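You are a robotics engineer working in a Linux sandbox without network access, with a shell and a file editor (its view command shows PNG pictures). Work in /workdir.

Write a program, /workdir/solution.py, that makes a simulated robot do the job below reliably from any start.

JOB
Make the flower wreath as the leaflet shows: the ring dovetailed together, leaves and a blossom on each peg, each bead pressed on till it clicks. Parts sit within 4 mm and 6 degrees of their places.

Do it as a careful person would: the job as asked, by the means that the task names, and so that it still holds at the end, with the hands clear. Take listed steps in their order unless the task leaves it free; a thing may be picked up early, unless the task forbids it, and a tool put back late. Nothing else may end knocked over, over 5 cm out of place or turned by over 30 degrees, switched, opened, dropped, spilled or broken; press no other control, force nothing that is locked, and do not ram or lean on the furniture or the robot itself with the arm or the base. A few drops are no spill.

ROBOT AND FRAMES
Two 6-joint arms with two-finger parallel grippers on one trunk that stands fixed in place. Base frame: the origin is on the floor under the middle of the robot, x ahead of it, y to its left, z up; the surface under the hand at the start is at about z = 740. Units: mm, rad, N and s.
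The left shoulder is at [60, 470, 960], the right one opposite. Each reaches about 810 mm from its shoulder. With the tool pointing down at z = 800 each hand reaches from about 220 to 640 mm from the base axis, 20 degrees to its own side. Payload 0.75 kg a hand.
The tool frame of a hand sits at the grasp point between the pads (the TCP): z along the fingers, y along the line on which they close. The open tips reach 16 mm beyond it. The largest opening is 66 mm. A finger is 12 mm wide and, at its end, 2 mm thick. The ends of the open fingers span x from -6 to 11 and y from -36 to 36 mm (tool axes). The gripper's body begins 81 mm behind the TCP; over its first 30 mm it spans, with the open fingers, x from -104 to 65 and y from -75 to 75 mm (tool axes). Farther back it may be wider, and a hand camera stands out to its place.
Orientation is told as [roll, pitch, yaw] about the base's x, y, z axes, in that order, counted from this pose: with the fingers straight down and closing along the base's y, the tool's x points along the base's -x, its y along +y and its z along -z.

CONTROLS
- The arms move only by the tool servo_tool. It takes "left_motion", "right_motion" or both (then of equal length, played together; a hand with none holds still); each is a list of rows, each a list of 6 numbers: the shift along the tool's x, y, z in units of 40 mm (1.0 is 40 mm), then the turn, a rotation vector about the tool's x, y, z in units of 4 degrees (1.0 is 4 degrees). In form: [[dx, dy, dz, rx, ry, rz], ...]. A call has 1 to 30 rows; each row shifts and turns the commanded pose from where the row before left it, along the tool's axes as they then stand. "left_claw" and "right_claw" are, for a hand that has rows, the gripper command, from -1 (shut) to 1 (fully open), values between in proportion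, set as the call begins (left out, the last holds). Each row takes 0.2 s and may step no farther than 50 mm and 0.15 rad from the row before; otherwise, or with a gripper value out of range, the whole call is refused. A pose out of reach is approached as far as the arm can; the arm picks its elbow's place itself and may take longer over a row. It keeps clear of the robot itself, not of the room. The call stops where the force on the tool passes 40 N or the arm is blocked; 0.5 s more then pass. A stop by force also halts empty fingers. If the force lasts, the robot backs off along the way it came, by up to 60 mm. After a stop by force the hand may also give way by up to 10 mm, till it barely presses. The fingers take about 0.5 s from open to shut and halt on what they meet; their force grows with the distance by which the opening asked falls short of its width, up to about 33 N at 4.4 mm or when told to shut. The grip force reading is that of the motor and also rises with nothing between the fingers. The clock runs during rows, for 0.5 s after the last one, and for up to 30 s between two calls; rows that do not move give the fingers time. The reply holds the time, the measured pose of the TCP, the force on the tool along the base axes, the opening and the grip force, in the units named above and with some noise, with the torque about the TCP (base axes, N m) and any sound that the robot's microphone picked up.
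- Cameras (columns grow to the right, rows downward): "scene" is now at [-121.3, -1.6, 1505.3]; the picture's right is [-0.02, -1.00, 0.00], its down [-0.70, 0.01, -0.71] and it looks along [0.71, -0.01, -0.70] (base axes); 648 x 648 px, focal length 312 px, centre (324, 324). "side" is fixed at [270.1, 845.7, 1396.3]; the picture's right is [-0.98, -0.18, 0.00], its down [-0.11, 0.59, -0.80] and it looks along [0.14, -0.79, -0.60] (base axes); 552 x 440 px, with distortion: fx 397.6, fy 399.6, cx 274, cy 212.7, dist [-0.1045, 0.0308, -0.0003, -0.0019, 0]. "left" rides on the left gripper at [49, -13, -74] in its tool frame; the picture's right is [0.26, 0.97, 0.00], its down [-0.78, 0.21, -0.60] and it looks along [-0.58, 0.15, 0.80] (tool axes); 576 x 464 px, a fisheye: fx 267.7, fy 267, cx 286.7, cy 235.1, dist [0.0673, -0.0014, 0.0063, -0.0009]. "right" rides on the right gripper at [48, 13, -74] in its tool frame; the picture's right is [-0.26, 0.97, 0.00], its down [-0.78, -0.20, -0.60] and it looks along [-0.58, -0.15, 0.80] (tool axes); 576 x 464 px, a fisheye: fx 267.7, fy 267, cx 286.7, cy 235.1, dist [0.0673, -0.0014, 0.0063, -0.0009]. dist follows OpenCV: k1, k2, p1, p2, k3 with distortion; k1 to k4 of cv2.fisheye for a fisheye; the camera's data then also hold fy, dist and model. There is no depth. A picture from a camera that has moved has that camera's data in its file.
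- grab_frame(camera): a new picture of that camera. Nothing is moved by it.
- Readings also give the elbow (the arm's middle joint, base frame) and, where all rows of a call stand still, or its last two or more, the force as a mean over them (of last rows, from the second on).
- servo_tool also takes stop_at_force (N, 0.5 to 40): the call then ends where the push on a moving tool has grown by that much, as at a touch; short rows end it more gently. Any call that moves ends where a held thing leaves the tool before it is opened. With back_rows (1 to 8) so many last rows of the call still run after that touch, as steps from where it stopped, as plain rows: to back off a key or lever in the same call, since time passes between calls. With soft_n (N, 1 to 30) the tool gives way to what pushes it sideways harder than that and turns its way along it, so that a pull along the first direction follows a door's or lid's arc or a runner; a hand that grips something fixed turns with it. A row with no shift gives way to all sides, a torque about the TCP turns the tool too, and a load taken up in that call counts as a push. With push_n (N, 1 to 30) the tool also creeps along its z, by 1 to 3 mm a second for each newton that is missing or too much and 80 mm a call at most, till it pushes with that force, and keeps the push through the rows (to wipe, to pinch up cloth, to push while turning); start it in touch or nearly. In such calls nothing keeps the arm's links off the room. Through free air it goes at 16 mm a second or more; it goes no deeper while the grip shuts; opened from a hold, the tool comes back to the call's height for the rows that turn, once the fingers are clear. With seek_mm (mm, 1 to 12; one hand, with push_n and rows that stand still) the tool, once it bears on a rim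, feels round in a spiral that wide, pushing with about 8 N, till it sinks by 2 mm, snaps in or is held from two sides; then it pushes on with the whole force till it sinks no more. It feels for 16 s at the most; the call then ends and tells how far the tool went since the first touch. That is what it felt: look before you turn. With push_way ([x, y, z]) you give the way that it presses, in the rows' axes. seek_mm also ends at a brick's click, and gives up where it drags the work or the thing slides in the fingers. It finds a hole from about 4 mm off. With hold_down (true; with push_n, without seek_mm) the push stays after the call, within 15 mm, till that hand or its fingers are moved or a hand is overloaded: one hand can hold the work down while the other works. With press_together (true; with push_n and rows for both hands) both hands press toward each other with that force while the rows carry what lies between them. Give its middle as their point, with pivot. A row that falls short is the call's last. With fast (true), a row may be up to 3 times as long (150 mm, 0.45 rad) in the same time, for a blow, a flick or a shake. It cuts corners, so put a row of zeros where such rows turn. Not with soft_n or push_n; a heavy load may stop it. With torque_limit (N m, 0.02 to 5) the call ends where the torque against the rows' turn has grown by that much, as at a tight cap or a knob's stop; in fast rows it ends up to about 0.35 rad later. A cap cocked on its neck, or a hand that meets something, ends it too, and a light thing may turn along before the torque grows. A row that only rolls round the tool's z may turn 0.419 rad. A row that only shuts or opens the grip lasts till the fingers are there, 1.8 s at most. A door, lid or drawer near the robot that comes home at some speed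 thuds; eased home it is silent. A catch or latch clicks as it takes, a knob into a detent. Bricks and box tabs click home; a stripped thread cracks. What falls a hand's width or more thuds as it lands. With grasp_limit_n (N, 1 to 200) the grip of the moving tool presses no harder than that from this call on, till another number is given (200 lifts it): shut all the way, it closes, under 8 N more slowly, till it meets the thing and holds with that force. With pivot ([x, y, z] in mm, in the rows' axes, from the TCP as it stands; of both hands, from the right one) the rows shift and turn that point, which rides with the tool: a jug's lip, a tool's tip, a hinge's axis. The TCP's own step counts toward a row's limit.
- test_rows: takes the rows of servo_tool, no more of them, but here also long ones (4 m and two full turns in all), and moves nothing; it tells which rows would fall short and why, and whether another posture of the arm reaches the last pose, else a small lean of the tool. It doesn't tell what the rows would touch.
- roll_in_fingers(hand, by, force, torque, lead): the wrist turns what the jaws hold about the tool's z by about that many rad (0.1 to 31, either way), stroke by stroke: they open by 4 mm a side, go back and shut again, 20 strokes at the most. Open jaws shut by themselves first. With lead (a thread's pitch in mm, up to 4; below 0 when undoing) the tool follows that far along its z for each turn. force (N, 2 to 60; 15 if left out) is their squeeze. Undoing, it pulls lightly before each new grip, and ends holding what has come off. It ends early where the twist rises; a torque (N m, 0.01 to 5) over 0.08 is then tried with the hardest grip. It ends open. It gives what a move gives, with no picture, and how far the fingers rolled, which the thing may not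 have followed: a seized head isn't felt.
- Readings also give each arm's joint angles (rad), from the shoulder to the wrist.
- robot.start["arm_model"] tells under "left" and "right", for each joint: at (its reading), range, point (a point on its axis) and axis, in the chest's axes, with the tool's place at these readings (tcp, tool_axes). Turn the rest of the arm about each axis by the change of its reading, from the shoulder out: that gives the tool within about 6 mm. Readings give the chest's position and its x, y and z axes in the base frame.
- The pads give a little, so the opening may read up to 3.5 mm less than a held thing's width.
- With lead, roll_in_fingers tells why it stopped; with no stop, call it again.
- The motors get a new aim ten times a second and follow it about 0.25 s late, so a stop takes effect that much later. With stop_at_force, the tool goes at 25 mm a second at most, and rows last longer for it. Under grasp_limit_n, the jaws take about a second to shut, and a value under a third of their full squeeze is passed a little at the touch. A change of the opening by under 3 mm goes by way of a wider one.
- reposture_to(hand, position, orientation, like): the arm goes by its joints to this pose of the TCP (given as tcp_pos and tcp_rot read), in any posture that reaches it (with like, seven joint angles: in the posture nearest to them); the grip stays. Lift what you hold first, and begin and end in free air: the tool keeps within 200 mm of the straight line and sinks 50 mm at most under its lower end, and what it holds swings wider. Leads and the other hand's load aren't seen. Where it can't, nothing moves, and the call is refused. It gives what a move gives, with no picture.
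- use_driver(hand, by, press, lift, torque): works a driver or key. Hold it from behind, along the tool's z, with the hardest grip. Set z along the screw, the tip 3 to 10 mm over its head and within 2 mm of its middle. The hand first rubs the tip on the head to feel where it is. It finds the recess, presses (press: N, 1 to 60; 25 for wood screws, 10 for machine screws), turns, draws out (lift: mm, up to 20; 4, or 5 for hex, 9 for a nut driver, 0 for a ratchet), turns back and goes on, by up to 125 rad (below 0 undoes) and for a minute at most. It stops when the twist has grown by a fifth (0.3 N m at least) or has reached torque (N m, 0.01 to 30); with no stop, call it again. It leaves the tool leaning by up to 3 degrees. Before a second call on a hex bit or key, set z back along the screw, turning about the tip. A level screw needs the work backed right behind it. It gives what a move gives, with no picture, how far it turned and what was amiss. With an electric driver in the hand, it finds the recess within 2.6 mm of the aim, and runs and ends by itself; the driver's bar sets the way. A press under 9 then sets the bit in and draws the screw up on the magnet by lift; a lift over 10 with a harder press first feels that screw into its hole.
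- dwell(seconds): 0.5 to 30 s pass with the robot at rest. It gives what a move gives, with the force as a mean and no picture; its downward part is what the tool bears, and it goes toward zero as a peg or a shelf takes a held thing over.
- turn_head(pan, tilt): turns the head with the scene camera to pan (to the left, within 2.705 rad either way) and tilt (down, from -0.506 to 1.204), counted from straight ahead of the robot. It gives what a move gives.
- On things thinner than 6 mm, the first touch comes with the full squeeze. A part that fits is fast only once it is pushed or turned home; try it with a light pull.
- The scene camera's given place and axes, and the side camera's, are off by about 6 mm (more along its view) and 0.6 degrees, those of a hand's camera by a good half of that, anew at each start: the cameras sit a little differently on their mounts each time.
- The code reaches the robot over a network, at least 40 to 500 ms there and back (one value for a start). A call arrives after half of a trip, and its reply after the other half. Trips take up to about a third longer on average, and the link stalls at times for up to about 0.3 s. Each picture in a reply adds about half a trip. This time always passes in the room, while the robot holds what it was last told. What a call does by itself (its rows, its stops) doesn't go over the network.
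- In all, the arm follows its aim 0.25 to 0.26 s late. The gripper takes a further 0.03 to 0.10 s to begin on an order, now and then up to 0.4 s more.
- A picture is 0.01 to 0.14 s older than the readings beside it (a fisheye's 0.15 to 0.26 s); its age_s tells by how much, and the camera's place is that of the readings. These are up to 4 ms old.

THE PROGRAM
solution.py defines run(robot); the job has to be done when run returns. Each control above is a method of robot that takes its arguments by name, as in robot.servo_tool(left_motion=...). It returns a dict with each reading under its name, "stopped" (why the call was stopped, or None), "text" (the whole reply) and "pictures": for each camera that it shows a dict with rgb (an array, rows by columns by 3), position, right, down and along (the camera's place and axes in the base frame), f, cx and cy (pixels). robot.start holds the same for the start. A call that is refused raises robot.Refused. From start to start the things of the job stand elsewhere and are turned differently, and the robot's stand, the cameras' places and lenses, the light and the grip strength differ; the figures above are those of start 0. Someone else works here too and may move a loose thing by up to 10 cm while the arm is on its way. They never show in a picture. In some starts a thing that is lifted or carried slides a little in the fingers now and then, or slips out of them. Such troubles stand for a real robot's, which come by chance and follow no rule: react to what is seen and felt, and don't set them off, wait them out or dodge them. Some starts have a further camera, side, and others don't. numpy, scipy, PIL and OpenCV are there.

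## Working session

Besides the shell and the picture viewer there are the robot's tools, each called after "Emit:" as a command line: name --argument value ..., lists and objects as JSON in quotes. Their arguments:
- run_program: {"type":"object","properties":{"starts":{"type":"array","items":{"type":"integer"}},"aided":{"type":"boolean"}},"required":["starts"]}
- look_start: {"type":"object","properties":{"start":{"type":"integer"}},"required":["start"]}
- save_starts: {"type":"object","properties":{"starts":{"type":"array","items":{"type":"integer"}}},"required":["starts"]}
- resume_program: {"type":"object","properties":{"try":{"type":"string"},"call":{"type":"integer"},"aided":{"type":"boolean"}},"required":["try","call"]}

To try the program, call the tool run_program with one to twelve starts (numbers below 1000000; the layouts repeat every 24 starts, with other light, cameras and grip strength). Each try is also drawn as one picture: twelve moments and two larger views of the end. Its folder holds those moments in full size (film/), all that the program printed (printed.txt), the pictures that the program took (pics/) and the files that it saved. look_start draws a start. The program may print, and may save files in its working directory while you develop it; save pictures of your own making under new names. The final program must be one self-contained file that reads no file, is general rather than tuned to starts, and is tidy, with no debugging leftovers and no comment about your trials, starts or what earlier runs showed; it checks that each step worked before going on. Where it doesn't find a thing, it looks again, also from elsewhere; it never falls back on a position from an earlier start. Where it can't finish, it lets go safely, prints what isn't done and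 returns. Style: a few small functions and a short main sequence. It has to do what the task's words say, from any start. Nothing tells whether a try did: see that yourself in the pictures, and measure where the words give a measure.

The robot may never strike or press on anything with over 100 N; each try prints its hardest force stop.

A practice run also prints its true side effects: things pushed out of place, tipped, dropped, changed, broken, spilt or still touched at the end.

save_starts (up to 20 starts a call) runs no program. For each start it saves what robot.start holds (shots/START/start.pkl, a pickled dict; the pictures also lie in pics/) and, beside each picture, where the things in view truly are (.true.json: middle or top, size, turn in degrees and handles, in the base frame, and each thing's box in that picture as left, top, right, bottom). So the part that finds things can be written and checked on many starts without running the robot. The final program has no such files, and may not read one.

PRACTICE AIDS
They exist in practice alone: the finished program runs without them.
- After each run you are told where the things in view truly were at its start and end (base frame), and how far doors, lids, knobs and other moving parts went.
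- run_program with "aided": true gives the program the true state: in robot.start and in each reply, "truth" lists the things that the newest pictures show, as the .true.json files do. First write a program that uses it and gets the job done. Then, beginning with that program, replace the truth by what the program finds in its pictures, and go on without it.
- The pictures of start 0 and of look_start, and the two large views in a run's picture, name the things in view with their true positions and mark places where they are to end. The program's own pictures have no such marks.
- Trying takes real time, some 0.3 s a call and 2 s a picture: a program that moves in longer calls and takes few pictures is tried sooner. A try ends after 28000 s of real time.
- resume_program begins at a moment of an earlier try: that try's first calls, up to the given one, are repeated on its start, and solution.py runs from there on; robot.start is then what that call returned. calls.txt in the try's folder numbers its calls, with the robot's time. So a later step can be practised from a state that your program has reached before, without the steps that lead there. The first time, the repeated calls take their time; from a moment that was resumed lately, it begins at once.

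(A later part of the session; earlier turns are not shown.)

```bash
cd /workdir && cat src/c_vision.py src/b_parts.py
```

```text
# ----------------------------------------------------------------------------- pictures

# Colours as (log red/green, log green/blue), counted from the grey of the trays' felt.
HUES = {"wood": (0.21, 0.38), "peg": (0.32, 0.46), "green": (-0.45, 0.59), "mat": (-0.45, 0.24),
        "blue": (-0.30, -0.16), "purple": (0.36, -0.39), "pink": (0.42, -0.12), "navy": (0, -0.8),
        "yellow": (0.13, 0.72), "table": (0.17, 0.23)}
GAMMA = 2.2


def chroma(rgb):
    """The colour without its brightness. Highlights, which a camera flattens, are stretched again."""
    levels = np.log(rgb + 4.0 + np.maximum(rgb - 200, 0) ** 2 / 50)
    return levels[..., :2] - levels[..., 1:]


def camera_pose(picture):
    """The camera's pose as the robot reads it."""
    u, _, v = np.linalg.svd(np.array([picture["right"], picture["down"], picture["along"]], float).T)
    T = pose(picture["position"])
    T[:3, :3] = u @ v
    return T


class View:
    """A picture with its lens, the pose it was taken from, its colour cast and its blind parts."""

    def __init__(self, picture, T, cast):
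        self.rgb, self.T, self.cast = np.float32(picture["rgb"]), T, cast
        self.focal = np.array([picture["f"], picture.get("fy", picture["f"])])
        self.centre = np.array([picture["cx"], picture["cy"]])
        self.fisheye = picture.get("model") == "fisheye"
        self.bend = np.r_[1, picture.get("dist", [])[:4 if self.fisheye else 2]][::-1]
        self.blind = cv2.dilate(np.uint8(cv2.blur(self.rgb.max(2), (5, 5)) < 5), np.ones((15, 15)))

    def pixels(self, points, T=None):
        """Where points show, given in the frame T or else in the base frame."""
        seen = apply(inv(self.T) if T is None else inv(self.T) @ T, points)
        off = np.hypot(seen[..., 0], seen[..., 1]) + 1e-9
        angle = np.arctan2(off, seen[..., 2])
        angle = angle if self.fisheye else np.tan(np.minimum(angle, 1.4))
        radius = angle * np.polyval(self.bend, np.minimum(angle, 1.5) ** 2)
        return seen[..., :2] * (radius / off)[..., None] * self.focal + self.centre

    def rays(self, pixels):
        """The sight lines through these pixels, along the base axes."""
        flat = (pixels - self.centre) / self.focal
        angle = radius = norm(flat, axis=-1, keepdims=True)
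        for _ in range(10):
            angle = radius / np.polyval(self.bend, angle ** 2)
        angle = angle if self.fisheye else np.arctan(angle)
        return np.concatenate([unit(flat) * np.sin(angle), np.cos(angle)], -1) @ self.T[:3, :3].T

    def shows(self, pixels):
        return sample(self.blind, pixels, 1) == 0

    def shown_share(self, solid, T):
        return self.shows(self.pixels(at_height(solid.rim, 0), T)).mean()

    def contrast(self, solid, poses):
        """For each pose of a board, how much more of its colour shows just within its rim than just outside."""
        inner, outer = (self.pixels(at_height(solid.rim[::4] * size, solid.high), poses) for size in (0.93, 1.07))
        within, outside = (self.likeness(sample(self.rgb, pixels), solid.hue) for pixels in (inner, outer))
        return ((within - outside) * self.shows(inner) * self.shows(outer)).sum(1)

    def likeness(self, rgb, hue):
        """How well colours match a hue, from 0 to 1."""
        if hue == "black":
            return np.clip(1.2 - rgb.mean(-1) / 130, 0, 1)
        colour = chroma(rgb) - self.cast
        if hue == "felt":
            return np.clip(1.25 - norm(colour, axis=-1) / 0.25, 0, 1)
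        a, b = np.array(HUES[hue]) / np.dot(HUES[hue], HUES[hue])
        along, across = colour @ (a, b), abs(colour @ (-b, a))
        return np.clip(np.minimum(along - 1.5 * across, 9 if hue == "yellow" else 5 - 2 * along), 0, 1)


def find_edges(view, solid, T, others, reach):
    """Seeks the solid's edges up to reach pixels from where they should show.

    others are (solid, pose) pairs that may hide it. Gives for each edge point that should show:
    the point, its normal, the pixel found, its weight (0 if none) and whether it must be found.
    """
    eye = view.T[:3, 3]
    points, normals, faint, side = solid.edges(lambda p: view.pixels(p, T), apply(inv(T), eye))
    places = view.pixels(points, T)
    if not len(points):
        return points, normals, places, side, faint
    visible = view.shows(places + 3 * normals) & view.shows(places - 3 * normals)
    if type(solid) is Plate:
        visible &= solid.crossings(points, apply(inv(T), eye))[0] > -0.4
    for other, where in others:
        before, anywhere = other.crossings(apply(inv(where) @ T, points), apply(inv(where), eye))
        visible &= before > 0.8
        if other.hue == solid.hue or {other.hue, solid.hue} == {"wood", "peg"}:
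            faint |= anywhere < 1.5
    points, normals, faint, side, places = (a[visible] for a in (points, normals, faint, side, places))
    if not len(points):
        return points, normals, places, side, faint
    run = np.arange(-reach - 2, reach + 2.1, 0.5)
    rgb = sample(view.rgb, places[:, None] + normals[:, None] * run[:, None])
    match, run = view.likeness(rgb, solid.hue), run[4:-4]
    light = rgb ** GAMMA
    change, contrast = rgb[:, 2:-6] - rgb[:, 6:-2], norm(light[:, 2:-6] - light[:, 6:-2], axis=-1)
    right_way = np.where(faint[:, None], (change.sum(-1) > 0) | (solid.hue == "peg"),
                         np.clip(5 * (match[:, :-8] - match[:, 8:]), 0, 1))
    near = abs(run) <= np.where((side > 3.5) & (reach < 6), side / 2, reach)[:, None]
    score = norm(change, axis=-1) * np.clip(2 * match[:, :-8] - 0.5, 0, 1) * right_way * near
    rows, peak = np.arange(len(points)), score.argmax(1)
    for _ in range(3):
        peak = peak.clip(1, len(run) - 2)
        a, b, c = (contrast[rows, peak + k] for k in (-1, 0, 1))
        offset = run[peak] + 0.25 * (c - a) / np.maximum(2 * b - a - c, abs(c - a) + 1e-6)
        peak += np.argmax([a, b, c], 0) - 1
    found = (score.max(1) > 8) & (b >= a) & (b >= c)
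    weight = found * np.where(faint, 0.05 if solid.hue == "peg" else 0.3, 1) / (1 + (side * (side <= 3.5)) ** 2)
    return points, normals, places + normals * offset[:, None], weight, ~faint


class Fit:
    """The pose near T in which the solids best match the picture's edges.

    prior is T's covariance and guess a better pose to begin with. share is the part of the
    outline that was found again; (weight, pull) is the measurement in information form.
    """

    def __init__(self, view, solids, T, prior, others=(), guess=None):
        self.step = np.zeros(6) if guess is None else step_to(T, guess)
        scale, size = view.focal[0] / norm(T[:3, 3] - view.T[:3, 3]), abs(solids[0].outline).max()
        doubt = 3 * scale * np.sqrt(prior[0, 0] + prior[1, 1] + prior[5, 5] * size ** 2 / 2)
        first = min(doubt, max(8, size / 8) * scale) if guess is None else min(7, max(3, size / 16) * scale)
        for reach in [r for r in (16, 11, 7, 5) if r <= first] + [3, 2]:
            now = stepped(T, self.step)
            edges = [find_edges(view, s, now, [(o, now) for o in solids if o is not s] + list(others), reach)
                     for s in solids if s.hue]
            points, normals, found, trust, needed = (np.concatenate(column) for column in zip(*edges))
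            self.hits = self.share = self.merit = 0
            if (trust > 0).sum() < 8:
                return
            for _ in range(3):
                miss = self.improve(view, T, prior, points, normals, found, trust, reach)
        self.T = stepped(T, self.step)
        hit = (trust > 0) & (abs(miss) < 1.1)
        self.hits, self.share = int(hit.sum()), (hit & needed).sum() / max(needed.sum(), 1)
        self.merit = self.hits * self.share

    def improve(self, view, T, prior, points, normals, found, trust, reach):
        """One robust Gauss-Newton step. Gives each edge's miss in pixels."""
        nudges = np.vstack([np.zeros(3), 0.01 * np.eye(3)])[:, None]
        misses = ((view.pixels(points + nudges, stepped(T, self.step)) - found) * normals).sum(-1)
        miss, slope = misses[0], (misses[1:] - misses[0]).T / 0.01
        J = np.c_[slope, np.cross(points, slope)]
        trust = trust / (1 + (4 * miss / reach) ** 2)
        trust = trust / ((0.15 * reach) ** 2 * max(1, trust.sum() / 25))
        self.weight = (J.T * trust) @ J
        self.pull = self.weight @ self.step - J.T @ (trust * miss)
        self.step = solve(self.weight + inv(prior), self.pull)
        return miss


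def best_fit(view, solids, T, prior, others, guesses, thorough):
    """The best fit from any guess. With thorough, a segment that fits poorly is also tried slid and tipped."""
    fit = max((Fit(view, solids, T, prior, others, guess) for guess in guesses), key=lambda fit: fit.merit)
    for _ in range(2):
        if not (thorough and solids[0] is BOARD and 0.3 < fit.share < 0.8):
            break
        away = pose(5 * unit((fit.T - view.T)[:3, 3] * (1, 1, 0)))
        guesses = [shift @ fit.T @ change for shift in (pose(), away)
                   for change in (pose(), round_ring(0.09), round_ring(-0.09), about("y", 0.2), about("y", -0.2))]
        fit = max([fit] + [Fit(view, solids, T, prior, others, guess) for guess in guesses], key=lambda fit: fit.merit)
    return fit


def bead_misfits(view, at):
    """For each way that a bead can lie, how badly its outline and its dark bore match the picture."""
    ways, run = polar(1, np.arange(48) * pi / 24), np.arange(4, 15, 0.1)
    scale, centre = view.focal[0] / norm(at - view.T[:3, 3]), view.pixels(at[None])[0]
    red, _, blue = sample(view.rgb, centre + scale * ways[:, None] * run[:, None]).transpose(2, 0, 1)
    yellow = (red - blue) / (red + blue + 8)
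    inner, edge = np.median(yellow[:, :25]), np.full(48, 40)
    for _ in range(2):
        outer = np.minimum(yellow[range(48), edge + 18], inner - 0.2).clip(0)
        edge = np.cumsum((yellow[:, :90] > (inner + outer[:, None]) / 2) - 0.3, 1).argmax(1)
    lies = pose(at) @ BEAD_LIES
    outlines = (view.pixels(apply(lies, BEAD.points)) - centre) / scale
    misses = ((ways * run[edge, None]) @ ways.T).max(0) - (outlines @ ways.T).max(1)
    shifts = misses @ ways / 24
    bore, rim = (sample(view.rgb, view.pixels(apply(lies, at_height(disc(radius), z))) + scale * shifts[:, None])[..., 0]
                 for radius, z in ((1.8, -6.3), (5.6, -7)))
    brightness = bore.mean(1) / (np.percentile(rim, 30, axis=1) + 1e-3)
    facing = np.clip(3 * lies[:, :3, 2] @ unit(at - view.T[:3, 3]) - 0.5, 0, 1)
    return (misses - shifts @ ways.T).std(1) + facing * np.clip(brightness - 0.85, -0.3, 0.15)


def slopes_of(image, blur):
    return np.dstack(np.gradient(cv2.GaussianBlur(np.float32(image), (0, 0), blur)))


def search(view, kind, low, high, z, count):
    """The count best places for a thing that lies flat at height z, between the corners low and high.

    Gives (score, pose) pairs, best first. The score is the share of the outline where its colour ends.
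    """
    solid = SHAPES[kind][0]
    cell = 2 if solid is BOARD else 1.5 if kind in SETS else 4
    half = int((norm(solid.outline, axis=1).max() + 8) / cell)
    axes = [np.arange(a - half * cell, b + (half + 1) * cell, cell) for a, b in zip(low, high)]
    pixels = view.pixels(at_height(np.stack(np.meshgrid(*axes), -1), z + solid.high * (kind != "bead")))
    rgb, shown = sample(view.rgb, pixels), view.shows(pixels)
    match = view.likeness(rgb, solid.hue)
    slopes = slopes_of(match, 1)
    inside = np.clip(2.5 * cv2.dilate(match, np.ones((5, 5))) - 0.5, 0, 1)
    slopes *= (inside * cv2.erode(np.uint8(shown), None) / (norm(slopes, axis=-1) + 0.02))[..., None]
    if kind not in SETS:
        yaws = radians(np.arange(-12.5, 13, 2.5))
    else:
        yaws = [0] if kind == "bead" else np.arange(0, 2 * pi / SYMMETRY.get(kind, 1), radians(7.5))
    best, turn = -np.inf, 0.0
    for yaw in yaws:
        stamp = np.zeros((2 * half + 1,) * 2, np.float32)
        outline = apply(about("z", yaw), at_height(solid.outline, 0))[:, :2]
        stamp = slopes_of(cv2.fillPoly(stamp, [np.int32((outline / cell + half) * 16)], 1, shift=4), 0.7)
        score = cv2.matchTemplate(slopes, stamp / norm(stamp, axis=-1).sum(), cv2.TM_CCORR)
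        best, turn = np.maximum(best, score), np.where(score > best, yaw, turn)
    if solid is BOARD:
        ribbon = cv2.dilate(np.float32(view.likeness(rgb, "navy") > 0.3) * shown, np.ones((4, 4)))
        best *= (cv2.GaussianBlur(ribbon, (0, 0), 15 / cell)[half:-half, half:-half] > 0.08) == (kind == "bow")
    places = []
    for _ in range(count):
        _, score, _, (column, row) = cv2.minMaxLoc(best)
        places.append((score, pose((axes[0][column + half], axes[1][row + half], z), UP * turn[row, column])))
        cv2.circle(best, (column, row), int(0.8 * np.ptp(solid.outline, axis=0).min() / cell), -9, -1)
    return places
# ------------------------------------------------------------------ shapes of the parts

class Plate:
    """A flat outline (counter-clockwise) between two heights. With no hue it only hides others."""

    def __init__(self, outline, low, high, hue=None):
        self.outline, self.low, self.high, self.hue = np.array(outline, float), low, high, hue
        sides = np.roll(self.outline, -1, 0) - self.outline
        corner, share = along_loop(self.outline, int(min(norm(sides, axis=1).sum() / 1.7, 400)))
        self.rim = self.outline[corner] + sides[corner] * share
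        self.ways = at_height(unit(sides[corner]), 0)
        self.cell = max(0.25, np.ptp(self.outline) / 600)
        self.origin = self.outline.min(0) - 12
        filled = np.zeros(((np.ptp(self.outline, axis=0) + 24) / self.cell).astype(int)[::-1], np.uint8)
        cv2.fillPoly(filled, [np.int32((self.outline - self.origin) / self.cell * 16)], 1, shift=4)
        self.field = self.cell * (cv2.distanceTransform(1 - filled, cv2.DIST_L2, 5)
                                  - cv2.distanceTransform(filled, cv2.DIST_L2, 5))

    def beside(self, points):
        """How far the points lie outside the outline (12 mm at most)."""
        return np.minimum(sample(self.field, (points[..., :2] - self.origin) / self.cell, 12), 12)

    def crossings(self, points, eye):
        """For the sight lines to the points: how far they miss the solid before the points, and at all."""
        way = unit(eye - points)
        run = (np.linspace(self.low, self.high, 5)[:, None] - points[:, 2]) / (way[:, 2] + 1e-9)
        miss = self.beside(points + run[..., None] * way)
        return np.where(run > 1.2, miss, 12).min(0), miss.min(0)

    def edges(self, pixels, eye):
        """Edge points, their normals in the picture, which are creases, and the side's width in pixels."""
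        count = len(self.rim)
        points = np.vstack([at_height(self.rim, self.high), at_height(self.rim, self.low)])
        ways = np.tile(self.ways, (2, 1))
        places = pixels(points)
        normals = unit(pixels(points + 0.1 * ways) - places)[:, ::-1] * (-1, 1)
        facing = (eye - points)[:, 0] * ways[:, 1] > (eye - points)[:, 1] * ways[:, 0]
        side = facing * np.tile(abs(((places[:count] - places[count:]) * normals[:count]).sum(1)), 2)
        upper = np.arange(2 * count) < count
        keep = upper | (side > 3.5)
        return points[keep], normals[keep], (upper & (side > 1.5))[keep], side[keep]


class Lump(Plate):
    """The convex hull of some points."""

    def __init__(self, points, hue):
        self.points = np.array(points, float)
        hull = cv2.convexHull(np.float32(self.points[:, :2]))[:, 0]
        super().__init__(hull, self.points[:, 2].min(), self.points[:, 2].max(), hue)

    def edges(self, pixels, eye, count=48):
        places = pixels(self.points)
        hull = cv2.convexHull(np.float32(places), returnPoints=False)[:, 0]
        corner, share = along_loop(places[hull], count)
        a, b = hull[corner], hull[(corner + 1) % len(hull)]
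        normals = unit(places[b] - places[a])[:, ::-1] * (1, -1)
        return self.points[a] * (1 - share) + self.points[b] * share, normals, np.zeros(count, bool), np.zeros(count)


def lathe(profile):
    return np.vstack([at_height(polar(r, np.arange(32) * pi / 16), z) for r, z in profile])


def oblong(x, y):
    return np.array([(x, y), (-x, y), (-x, -y), (x, -y)]) / 2


def disc(radius, at=(0, 0)):
    return polar(radius, np.arange(16) * pi / 8) + at


def segment_outline():
    """A sixth of the ring about its peg, x outward: the socket lies at +y, the tab at -y."""
    def end(sign, corners):
        return apply(about("z", sign * pi / 6), at_height(np.array(corners) + (RING, 0), 0))[:, :2]
    socket = end(1, [(6.6, -0.3), (10.1, -12.6), (-10.1, -12.6), (-6.6, -0.3)])
    tab = end(-1, [(-5.9, 0.3), (-9.5, -12), (9.5, -12), (5.9, 0.3)])
    outer, inner = (polar(r, np.linspace(-1, 1, 21) * (pi / 6 - 0.3 / r)) for r in (RING + 21, RING - 21))
    return np.vstack([outer, socket, inner[::-1], tab]) - (RING, 0)


def leaf_outline():
    quarter = np.array([(47, 0), (42.9, 3.6), (38, 6.7), (33.1, 8.4), (29.1, 8.8), (31.8, 12.2), (33.8, 16.6),
                        (35.2, 21.2), (30, 22.1), (24.8, 22.3), (19.5, 20.7), (14.7, 16.8), (10.3, 10.2)])
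    half = np.vstack([quarter, (quarter * (-1, 1))[:0:-1]])
    return np.vstack([half, -half]) * 1.005


def petal_outline(tip, long, wide, turn):
    """Five ellipses with these half axes, reaching out to the radius tip."""
    angle = radians(np.linspace(-36, 36, 15)[:-1])
    middle = tip - long
    a, b = (np.cos(angle) / long) ** 2 + (np.sin(angle) / wide) ** 2, middle * np.cos(angle) / long ** 2
    radius = (b + np.sqrt(b * b - a * ((middle / long) ** 2 - 1))) / a
    return np.vstack([polar(radius, angle + turn + k * 2 * pi / 5) for k in range(5)])


RING = 95
TABLE, MAT, PEG_TOP = 740, 743, 30
BLOSSOM_ORDER = ("blue", "purple", "pink", "purple", "blue")
BOARD = Plate(segment_outline(), 0, 8.7, "wood")
RIBBON = Plate([(15, 28), (10, 34), (-9, 34), (-13, 27), (-13, -27), (-9, -34), (10, -34), (15, -28)], 9, 26)
BEAD = Lump(lathe([(7.3, -7), (7.75, -4.4), (8, -1.9), (8, 0.8), (7.6, 3.1), (6.8, 4.7), (5.6, 5.8), (3.8, 6.5),
                   (0.5, 6.9)]), "yellow")
SHAPES = {
    "mat": [Plate(oblong(340, 270), 2.5, 3, "mat")],
    "tray": [Plate(oblong(334, 294), 9.9, 10, "felt"), Plate(oblong(340, 300), 0, 9.5)],
    "foot": [Plate(oblong(40, 420), 0, 0, "felt")],
    "leaflet": [Plate(oblong(300, 430), 0, 2)],
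    "bow": [BOARD, RIBBON, Plate(oblong(16, 20) + (30, 0), 3, 6)],
    "segment": [BOARD, Lump(lathe([(2.9, 14), (2.9, 28.1), (1.8, 30)]), "peg"), Plate(oblong(8, 8), 9, 14)],
    "leaf": [Plate(leaf_outline(), 0, 4, "green")],
    "bead": [BEAD],
    **{hue: [Plate(petal_outline(28, 13.6, 10.9, 0), 0, 3, hue),
             Plate(petal_outline(19.15, 9.1, 7.3, pi / 5), 3, 6, hue)] for hue in set(BLOSSOM_ORDER)},
}
SETS = {"bow": 1, "segment": 5, "leaf": 5, "blue": 2, "purple": 2, "pink": 1, "bead": 5}
RESTING = {**dict.fromkeys(SETS, TABLE + 20), "mat": TABLE, "tray": TABLE, "bow": MAT, "segment": TABLE + 5,
           "bead": TABLE + 10}
SEATS = {**dict.fromkeys(BLOSSOM_ORDER, pose((0, 0, 14))), "bow": pose(), "segment": pose(),
         "leaf": pose((0, 0, 10), pi / 2 * UP), "bead": pose((0, 0, 27))}
PLACES = {**dict.fromkeys(SETS, (1, 2, 3, 4, 5)), "bow": (0,), "blue": (1, 5), "purple": (2, 4), "pink": (3,)}
PARTS_AREA, BOARDS_AREA = np.array([((250, -720), (800, 800)), ((380, -520), (580, 560))])
LAYERS = {**dict.fromkeys(BLOSSOM_ORDER, 2), "bow": 0, "segment": 0, "leaf": 1, "bead": 3}
BEAD_LIES = np.array([pose(), about("y", pi)] + [about("z", k * pi / 15) @ about("y", tilt)
                                                 for k in range(30) for tilt in radians([82, 115, 148])])
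SYMMETRY = {"leaf": 2, "blue": 5, "purple": 5, "pink": 5}

# One finger, from the middle of its tip's inner edge: x toward the camera, y outward, z ahead.
TIP = np.array([(4.95, 0, 0), (-4.95, 0, 0), (4.95, 1.63, 0), (-10.35, 1.5, -15.55), (8.03, 8.67, -15.55),
                (-8.35, 4.67, -15.55)])
FINGER = np.array([(5, 0, 0), (-5, 0, 0), (5, 1.7, 0), (-5, 1.7, 0), (16, 5, -55), (16, 27, -55), (-29, 7, -72),
                   (-29, 30, -72), (16, 7, -75), (16, 30, -75)])
KNUCKLE = np.array([(x, y, z) for x, z in ((17, -55), (23, -61), (25, -68), (21, -75), (-20, -100))
                    for y in (6, 28)])


def round_ring(angle):
    """From a segment's frame to the frame that much farther round the ring."""
    return pose((-RING, 0, 0), angle * UP) @ pose((RING, 0, 0))


def spins(kind):
    """The turns about its axis that leave a part as it was."""
    count = 12 if kind == "bead" else SYMMETRY.get(kind, 1)
    return np.array([about("z", 2 * pi * k / count) for k in range(count)])


def joint(way):
    """Two points in the dovetail toward the next (1) or the former (-1) segment."""
    return apply(round_ring(way * pi / 6), [(-8, -6, 0), (8, -6, 0)])


def bead_height(tilt):
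    """How high a bead's middle lies when its axis leans that far."""
    return -apply(about("y", tilt), BEAD.points)[:, 2].min()
```

```bash
cd /workdir && cat src/g_skills.py src/h_main.py
```

```text
# ----------------------------------------------------------------------------- handling

CARRY_HEIGHT = TABLE + 62


def headroom(world, arm, hand):
    """How far hand and load are above the height at which they pass over everything."""
    points = hand_points(60)
    if arm.held:
        points = np.vstack([points, apply(arm.held.T, at_height(arm.held.solids[0].rim, 0))])
    points = apply(hand, points)
    room = (points[:, 2] - CARRY_HEIGHT).min()
    for leaflet in world.of_kind("leaflet"):
        local = apply(inv(leaflet.T), points)
        room = min(room, (2 * local[:, 2] - 30 + 4 * np.maximum(0, abs(local[:, 1]) - 235)).min())
    return room


def travel(world, arm, hand, opening=None):
    """Goes up, over everything, and down to this pose or as near over it as is safe."""
    lack = -headroom(world, arm, arm.hand())
    start = arm.joints_for(raised(arm.hand(), max(0, lack)))
    end = np.clip(arm.joints_for(raised(hand, max(0, -headroom(world, arm, hand)))), LOWEST - SPARE, HIGHEST + SPARE)
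    path = list(np.linspace(arm.q, start, 2 + int(lack / 20))[1:]) if lack > 5 else []
    for q in np.linspace(start, end, 2 + int(norm((end - start) * (14, 12, 10, 6, 8, 8))))[1:]:
        for _ in range(2):
            q[1] += min(0, headroom(world, arm, arm.hand(q))) / norm(chain(q)[:2, 3])
        path.append(q)
    arm.follow(path, opening, rest=3)


def park(world, arm):
    """Takes the arm out to its own side, clear of the other arm and of the head's view."""
    if not arm.parked:
        hand = pose((330, 620 * arm.sign, 990)) @ DOWN
        if arm.hand()[2, 3] < 950:
            travel(world, arm, hand, 66)
        arm.reposture(arm.joints_for(hand))
        arm.parked = True


def make_way(world, arm):
    for other in world.arms:
        if other is not arm:
            park(world, other)


def viewpoint(arm, at, distance, heading):
    """A hand pose that shows the point well, turned as near to the heading as the arm allows."""
    turns = list(itertools.product(np.arange(-pi, pi, pi / 12), (-0.6, -0.3, 0, 0.3, 0.6, 0.9)))
    hands = np.array([pose(at, (heading + yaw) * UP) @ about("y", lean) for yaw, lean in turns])
    hands = hands @ DOWN @ pose((0.25 * distance - 20, 0, -distance))
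    costs = arm.strain(hands) + [abs(yaw) + abs(lean - 0.15) + 8 * max(0, -lean) for yaw, lean in turns]
    if np.isfinite(costs.min()):
        return hands[costs.argmin()]
    return viewpoint(arm, 0.9 * at + 0.1 * np.array([450, 350 * arm.sign, TABLE]), distance, heading)


def inspect(world, at, distance, heading=0.0, arm=None):
    """Brings the camera of this arm, or else of the nearer one, over a point. Gives that arm."""
    arm = arm or min(world.arms, key=lambda arm: norm(at - arm.shoulder[:3, 3]) + 100 * arm.parked)
    make_way(world, arm)
    travel(world, arm, viewpoint(arm, at, distance, heading), 66)
    return arm


def get_bearings(world, arm):
    """Looks over the arm's side of the table, which also shows the errors of its readings."""
    mat, tray = world.of_kind("mat")[0], max(world.of_kind("tray"), key=lambda tray: arm.sign * tray.at[1])
    for heading in (0, 0.6, -0.6):
        inspect(world, apply(tray.T, (-20, -110 * arm.sign, 10)), 210, heading, arm)
        if world.anchor(arm):
            break
    else:
        raise Trouble(f"the {arm.side} camera shows nothing known")
    for board, at, heading in ((tray, (-60, 110), 1.5), (tray, (110, 100), 0.3), (tray, (110, -90), -1.5),
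                               (mat, (90, 40), -0.7), (mat, (-70, 30), -2)):
        world.look(inspect(world, apply(board.T, (at[0], at[1] * arm.sign, 10)), 120, heading * arm.sign, arm))


def offset(arm, hand, points=((0, 0, 0),)):
    """How far these points of the hand lie beside and above their places in the pose given."""
    off = apply(arm.hand(), points) - apply(hand, points)
    return norm(off[:, :2], axis=1).max(), off[:, 2].mean()


def line_up(arm, hand, tolerance, points=((0, 0, 0),), free=True):
    """Comes down toward the pose in small steps, until the points are within the tolerance sideways."""
    lead = np.zeros(3)
    for turn in range(9):
        beside, above = offset(arm, hand, points)
        if beside < tolerance * (1 + turn / 12) and -1.5 < above < 2.5:
            break
        if turn > 1 or turn and not free:
            lead += 0.5 * (apply(hand, points) - apply(arm.hand(), points)).mean(0).clip(-2, 2) * (1, 1, 0)
        arm.glide(pose(lead) @ raised(hand, 0.4 * above if above > -1.5 else 2), pace=6, rest=1, free=free)
    return pose(lead)


def sink(arm, hand, slack=0.6, press=3):
    """Lowers the hand to the pose, aiming up to press mm deeper if it stays short. Gives the height left."""
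    for extra in np.arange(0, press + 0.1, 1.5):
        arm.glide(raised(hand, -extra), pace=8, free=False)
        if offset(arm, hand)[1] < slack:
            break
    return offset(arm, hand)[1]


def grasp(world, move):
    """Closes the fingers on the thing."""
    _, arm, thing, hold, width, _ = move
    if not np.isfinite(move.cost):
        thing.failures += 1
        raise Trouble(f"no hand can get at a {thing.kind}")
    planned, gape = thing.T @ hold, width + 2 * FINGER_GAP

    def confirm():
        world.expect(arm, thing)
        if norm(step_to(planned, thing.T @ hold) * np.repeat([1, max(thing.size, 20)], 3)) > 8:
            raise Trouble(f"the {thing.kind} lies otherwise than planned")

    make_way(world, arm)
    travel(world, arm, planned, 66)
    confirm()
    arm.glide(raised(thing.T @ hold, 20), opening=max(gape, 40))
    confirm()
    arm.glide(raised(thing.T @ hold, 12), opening=gape, rest=0)
    line_up(arm, raised(thing.T @ hold, 6), 1.5)
    if sink(arm, thing.T @ hold) < 2.5:
        arm.grip(0)
        if 0.65 * width - 2.5 < arm.opening < width + 4:
            return world.attach(thing, arm)
        arm.grip(gape)
    thing.failures += 1
    world.shake([thing], SHOVE / 10)
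    raise Trouble(f"the grasp of the {thing.kind} failed")


def pick(world, move):
    grasp(world, move)
    move.arm.glide(raised(move.arm.hand(), 25), pace=8, rest=0)


def let_go(world, arm, goal):
    """Opens the fingers a little, draws the hand up and looks how the thing has come to rest."""
    thing = arm.held
    world.jolt()
    world.detach(arm)
    world.shake([thing], spread(1.5, 2, 3, 3))
    arm.grip(arm.opening + 2 * FINGER_GAP + 2)
    arm.glide(raised(arm.hand(), 30), pace=10, rest=0)
    arm.glide(raised(arm.hand(), 20), opening=66)
    world.expect(arm, thing)
    if thing.kind != "bead" and abs(thing.at[2] - goal[2, 3]) < 2.2 and tilt_of(thing.T) < 0.04:
        world.level(thing, goal[2, 3])


def hover(world, arm, goal, height, anchor, ahead=0.0):
    """Carries the held thing to this height over its goal, which the anchor gives.

    It measures on the way, first from so many mm farther toward the camera's side.
    """
    thing = arm.held
    hand = raised(goal(), height) @ inv(thing.T)
    travel(world, arm, pose(ahead * hand[:3, 0] * (1, 1, 0)) @ hand)
    world.shake([thing], spread(0.5, 0.5, 1, 1))
    seen = world.expect(arm, thing)
    if not arm.reaches(goal() @ inv(thing.T)):
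        raise Trouble(f"the {thing.kind} is held so that its place is out of reach")
    arm.glide(raised(goal(), height) @ inv(thing.T))
    if (seen | world.look(arm, thing)).isdisjoint(world.wreath.values()):
        world.miss(anchor)


def set_down(world, arm, goal):
    """Puts the held thing on a free spot."""
    thing, planned = arm.held, goal @ inv(arm.held.T)
    travel(world, arm, planned)
    world.look(arm, thing)
    hand = goal @ inv(thing.T) if arm.reaches(goal @ inv(thing.T)) else planned
    arm.glide(raised(hand, 12), rest=0)
    line_up(arm, raised(hand, 5), 2.5)
    sink(arm, hand, 1)
    let_go(world, arm, goal)


def lay_down(world, move):
    pick(world, move)
    set_down(world, move.arm, move.goal)


def rise(arm, height):
    """Lifts the hand off what it touches, by about this much."""
    start = arm.hand()
    for extra in (1, 3, 5):
        arm.glide(raised(start, height + extra), free=False)
        if offset(arm, start)[1] > height - 1.5:
            break


def engage(world, arm, seat, entry, tolerance, points=((0, 0, 0),), free=True):
    """Gets these points of the held thing into what takes them, entry mm over their seat.

    A miss may swing the thing between the fingers. It swings back as it is seated, so the
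    hand does not make up for that.
    """
    thing, first = arm.held, arm.held.T

    def target():
        held = apply(thing.T, points)
        swing = step_to(np.eye(4), thing.T @ inv(first))[4].clip(-0.08, 0.08)
        return seat() @ inv(thing.T) @ pose(held.mean(0), (0, swing, 0)) @ pose(-held.mean(0)), held

    for turn in range(10):
        hand, held = target()
        hand = pose(at_height(polar(tolerance * np.sqrt(max(0, turn - 1) / 2), 2.4 * turn), 0)) @ hand
        if not arm.reaches(hand):
            break
        hand = line_up(arm, raised(hand, entry + 3), tolerance, held, free) @ raised(hand, entry - 3.5)
        for _ in range(2):
            sink(arm, hand, 1.3, 1.5)
            world.jolt()
            world.look(arm, thing)
            beside, above = offset(arm, *target())
            if thing.clicked or above < entry - 2.2 and beside < 4:
                return
            if above > entry - 0.8 or beside > 4:
                break
            hand = raised(target()[0], entry - 5)
        rise(arm, max(3, entry + 4.5 - above))
        world.look(arm, thing)
    thing.failures += 1
    raise Trouble(f"the {thing.kind} does not go in")


def dovetail(world, arm, k):
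    """Drops a segment into the joints of its neighbours, the one before the camera first."""
    thing, ring = arm.held, world.ring()
    ways = sorted((way for way in (-1, 1) if (k + way) % 6 in ring), key=lambda way: -apply(thing.T, joint(way))[0, 0])

    def seat(way, dip):
        asked = flat(ring[(k + way) % 6].T @ round_ring(-way * pi / 3), MAT)
        T = gap_in(ring, k) @ about("x", -way * dip * (len(ways) - 1))
        return pose((apply(asked, joint(way)) - apply(T, joint(way))).mean(0)) @ T

    ahead = np.clip(apply(thing.T, joint(ways[0]))[:, 0].mean() - 15, 0, 30)
    hover(world, arm, lambda: seat(ways[0], 0.07), 18, ring[(k + ways[0]) % 6], ahead)
    out = ways
    for _ in range(4):
        engage(world, arm, lambda: seat(out[0], 0.07 if out == ways else -0.07), 9, 0.5, joint(out[0]), free=out == ways)
        out = [way for way in ways if apply(thing.pose, joint(way))[:, 2].mean() > MAT + 7]
        if not out:
            break
    sink(arm, gap_in(ring, k) @ inv(thing.T), 1.5)
    let_go(world, arm, gap_in(ring, k))


def thread(world, arm, k, spin):
    """Slips a leaf spray, a blossom or a bead over a peg."""
    thing, segment = arm.held, world.ring()[k]
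    entry = PEG_TOP - spin[2, 3] - thing.solids[0].low

    def seat():
        return flat(segment.T, MAT) @ spin

    hover(world, arm, seat, entry + 8, segment)
    engage(world, arm, seat, entry - 1, 0.9)
    hand = seat() @ inv(thing.T)
    if thing.kind == "bead":
        sink(arm, hand, press=0)
        press_home(world, arm)
    else:
        sink(arm, line_up(arm, raised(hand, 5), 0.8, thing.T[None, :3, 3], free=False) @ raised(hand, 1), 1.2)
    let_go(world, arm, seat())


def press_home(world, arm):
    """Bears down on the held bead, harder and harder, until it clicks."""
    start, lead = arm.joints_for(raised(arm.hand(), -2)), arm.lead_per_newton()
    for force in range(3, 22, 3):
        arm.follow([start + (force - 1.5) * lead, start + force * lead], free=False)
        if arm.held.clicked:
            break
    arm.follow([arm.q], free=False)
    world.jolt()
    if not arm.held.clicked:
        arm.held.failures += 1
        raise Trouble("the bead does not click")
# ------------------------------------------------------------------------------ the job

def leads(world, last):
    """Gives places to look for lacking parts: the last known, what the head sees, then all over the table."""
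    yield from last
    make_way(world, None)
    view = world.head.view()
    world.hide_leaflet(view)
    yield from (T[:3, 3] for _, T in world.sightings(view, *PARTS_AREA))
    sweep = at_height(grid((-150, -400), (210, 680), 180) + world.boards[0].at[:2], TABLE)
    yield from sweep.transpose(1, 0, 2).reshape(-1, 3)[::-1]


def gather(world, kinds, last=()):
    """Looks about until no part of these kinds is lacking, or all places are tried."""
    places = enumerate(leads(world, last))
    while world.lacking() & set(kinds) and (place := next(places, None)):
        turn, at = place
        world.look(inspect(world, at, 110, -np.sign(at[1]) * (0.5, 2.2, -1)[turn % 3]))


def find_again(world, thing):
    """Seeks a thing that did not show where it was thought to be."""
    at = np.r_[thing.at[:2], TABLE]
    if thing in world.wreath.values():
        if any(thing in world.look(inspect(world, at, 100, heading), thing) for heading in (0, 1.5, -1.5)):
            return
        if len(world.ring()) == 6 and LAYERS[thing.kind] == 0 or thing.clicked:
            return
        strike_off(world, thing)
    world.parts.remove(thing)
    gather(world, [thing.kind], [at] * 3)


def strike_off(world, thing):
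    """The thing, and what sits on it, no longer counts as a part of the wreath."""
    for (kind, k), part in list(world.wreath.items())[::-1]:
        if thing in world.stack(k) and LAYERS[kind] >= LAYERS[thing.kind]:
            del world.wreath[kind, k]


def recover(world):
    """Gets the hands free and clear after a mishap, and finds what has gone astray."""
    for arm in world.arms:
        if arm.held and arm.opening < 1.4:
            world.lost.add(arm.held)
            world.detach(arm)
        if arm.held and arm.held.clicked:
            let_go(world, arm, arm.held.pose)
        if not arm.parked:
            travel(world, arm, arm.hand())
            arm.reposture(arm.joints_for(raised(arm.hand(), 15)))
        if arm.held:
            set_down(world, arm, nearest_spot(world, arm))
    while world.lost:
        find_again(world, world.lost.pop())


def attempt(action, world, *arguments):
    """Tells whether the action went through. After a mishap it makes ready for another try."""
    for turn in range(5):
        try:
            recover(world) if turn else action(world, *arguments)
            return turn == 0
        except Trouble as trouble:
            print(f"Mishap: {trouble}.")
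    return False


def check_wreath(world):
    """Has a fresh look at parts that seem to have left their places, and strikes off those that have."""
    for (_, k), thing in list(world.wreath.items())[::-1]:
        if thing in world.stack(k) and not world.stack(k)[-1].clicked and not in_place(world, thing, k):
            world.shake([thing], NUDGE)
            world.expect(inspect(world, thing.at, 70), thing)
            if not in_place(world, thing, k):
                strike_off(world, thing)


def open_places(world, kind, bow):
    """About where the parts of this kind that are still loose will go, by number."""
    bow = world.wreath["bow", 0].T if ("bow", 0) in world.wreath else bow
    return {k: bow @ round_ring(k * pi / 3) @ SEATS[kind] for k in PLACES[kind] if (kind, k) not in world.wreath}


def advance(world, kind, k, bow):
    """Does the next thing toward getting a part of this kind into place number k."""
    ring, things = world.ring(), [thing for thing in world.loose() if thing.kind == kind]
    for thing in things:
        if in_place(world, thing, k):
            world.wreath[kind, k] = thing
            return check_wreath(world)
    if all(thing.doubtful for thing in things):
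        gather(world, [kind])
        for thing in things:
            thing.failures -= 2 * (kind in world.lacking())
        return
    goal = seat_of(ring, kind, k) if k or {1, 5} & set(ring) else bow
    blockers = in_the_way(world, kind, goal, world.loose())
    thing = choose(world, things, [goal] + [T for j, T in open_places(world, kind, bow).items() if j != k], blockers)
    first = next((other for other in blockers if other is not thing), thing)
    if first.kind == "bead" and not first.misfits and not first.inspected:
        first.inspected = True
        return world.expect(inspect(world, first.at, 50), first)
    if first is not thing:
        goals = list(open_places(world, first.kind, bow).values()) or [goal]
        return lay_down(world, move_aside(world, first, goals, for_long=True))
    move = direct_moves(world, thing, [goal])[0]
    if tipped(thing, thing.T) or move.cost > DETOUR * (1 + thing.detours):
        thing.detours += not tipped(thing, thing.T)
        return lay_down(world, move_aside(world, thing, [goal]))
    pick(world, move)
    if goal is bow:
        set_down(world, move.arm, goal)
    elif LAYERS[kind] == 0:
        dovetail(world, move.arm, k)
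    else:
        thread(world, move.arm, k, SEATS[kind] @ inv(goal) @ move.goal)


def steps_left(world, last=5):
    """The places that are still empty, in the leaflet's order. The ring is closed at number last."""
    steps = [("bow", 0)] + [("segment", k) for k in (*range(1, last), *range(5, last - 1, -1))]
    steps += [(kind, k) for layer in (["leaf"] * 5, BLOSSOM_ORDER, ["bead"] * 5) for k, kind in enumerate(layer, 1)]
    return [step for step in steps if step not in world.wreath]


def look_round(world):
    """Finds the boards with the head and the parts with the hands."""
    if not world.fixtures:
        make_way(world, None)
        if not any(world.survey(pan, tilt) for pan, tilt in ((0.1, 0.5), (0.1, 0.8), (-0.2, 0.65))):
            raise Trouble("the head does not see the mat")
    for arm in world.arms[::-1]:
        get_bearings(world, arm)
    gather(world, SETS)
    world.mark_stands()


def run(robot):
    world = World(robot)
    if any(attempt(look_round, world) for _ in range(3)):
        bow, last = plan_ring(world)
        tries = collections.Counter()
        while (steps := steps_left(world, last)) and tries[steps[0]] < 20:
            tries[steps[0]] += 1
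            attempt(advance, world, *steps[0], bow)
    attempt(make_way, world, None)
    for kind, k in steps_left(world):
        print(f"Not done: the {kind} at place {k}, counted round the ring from the bow.")
```

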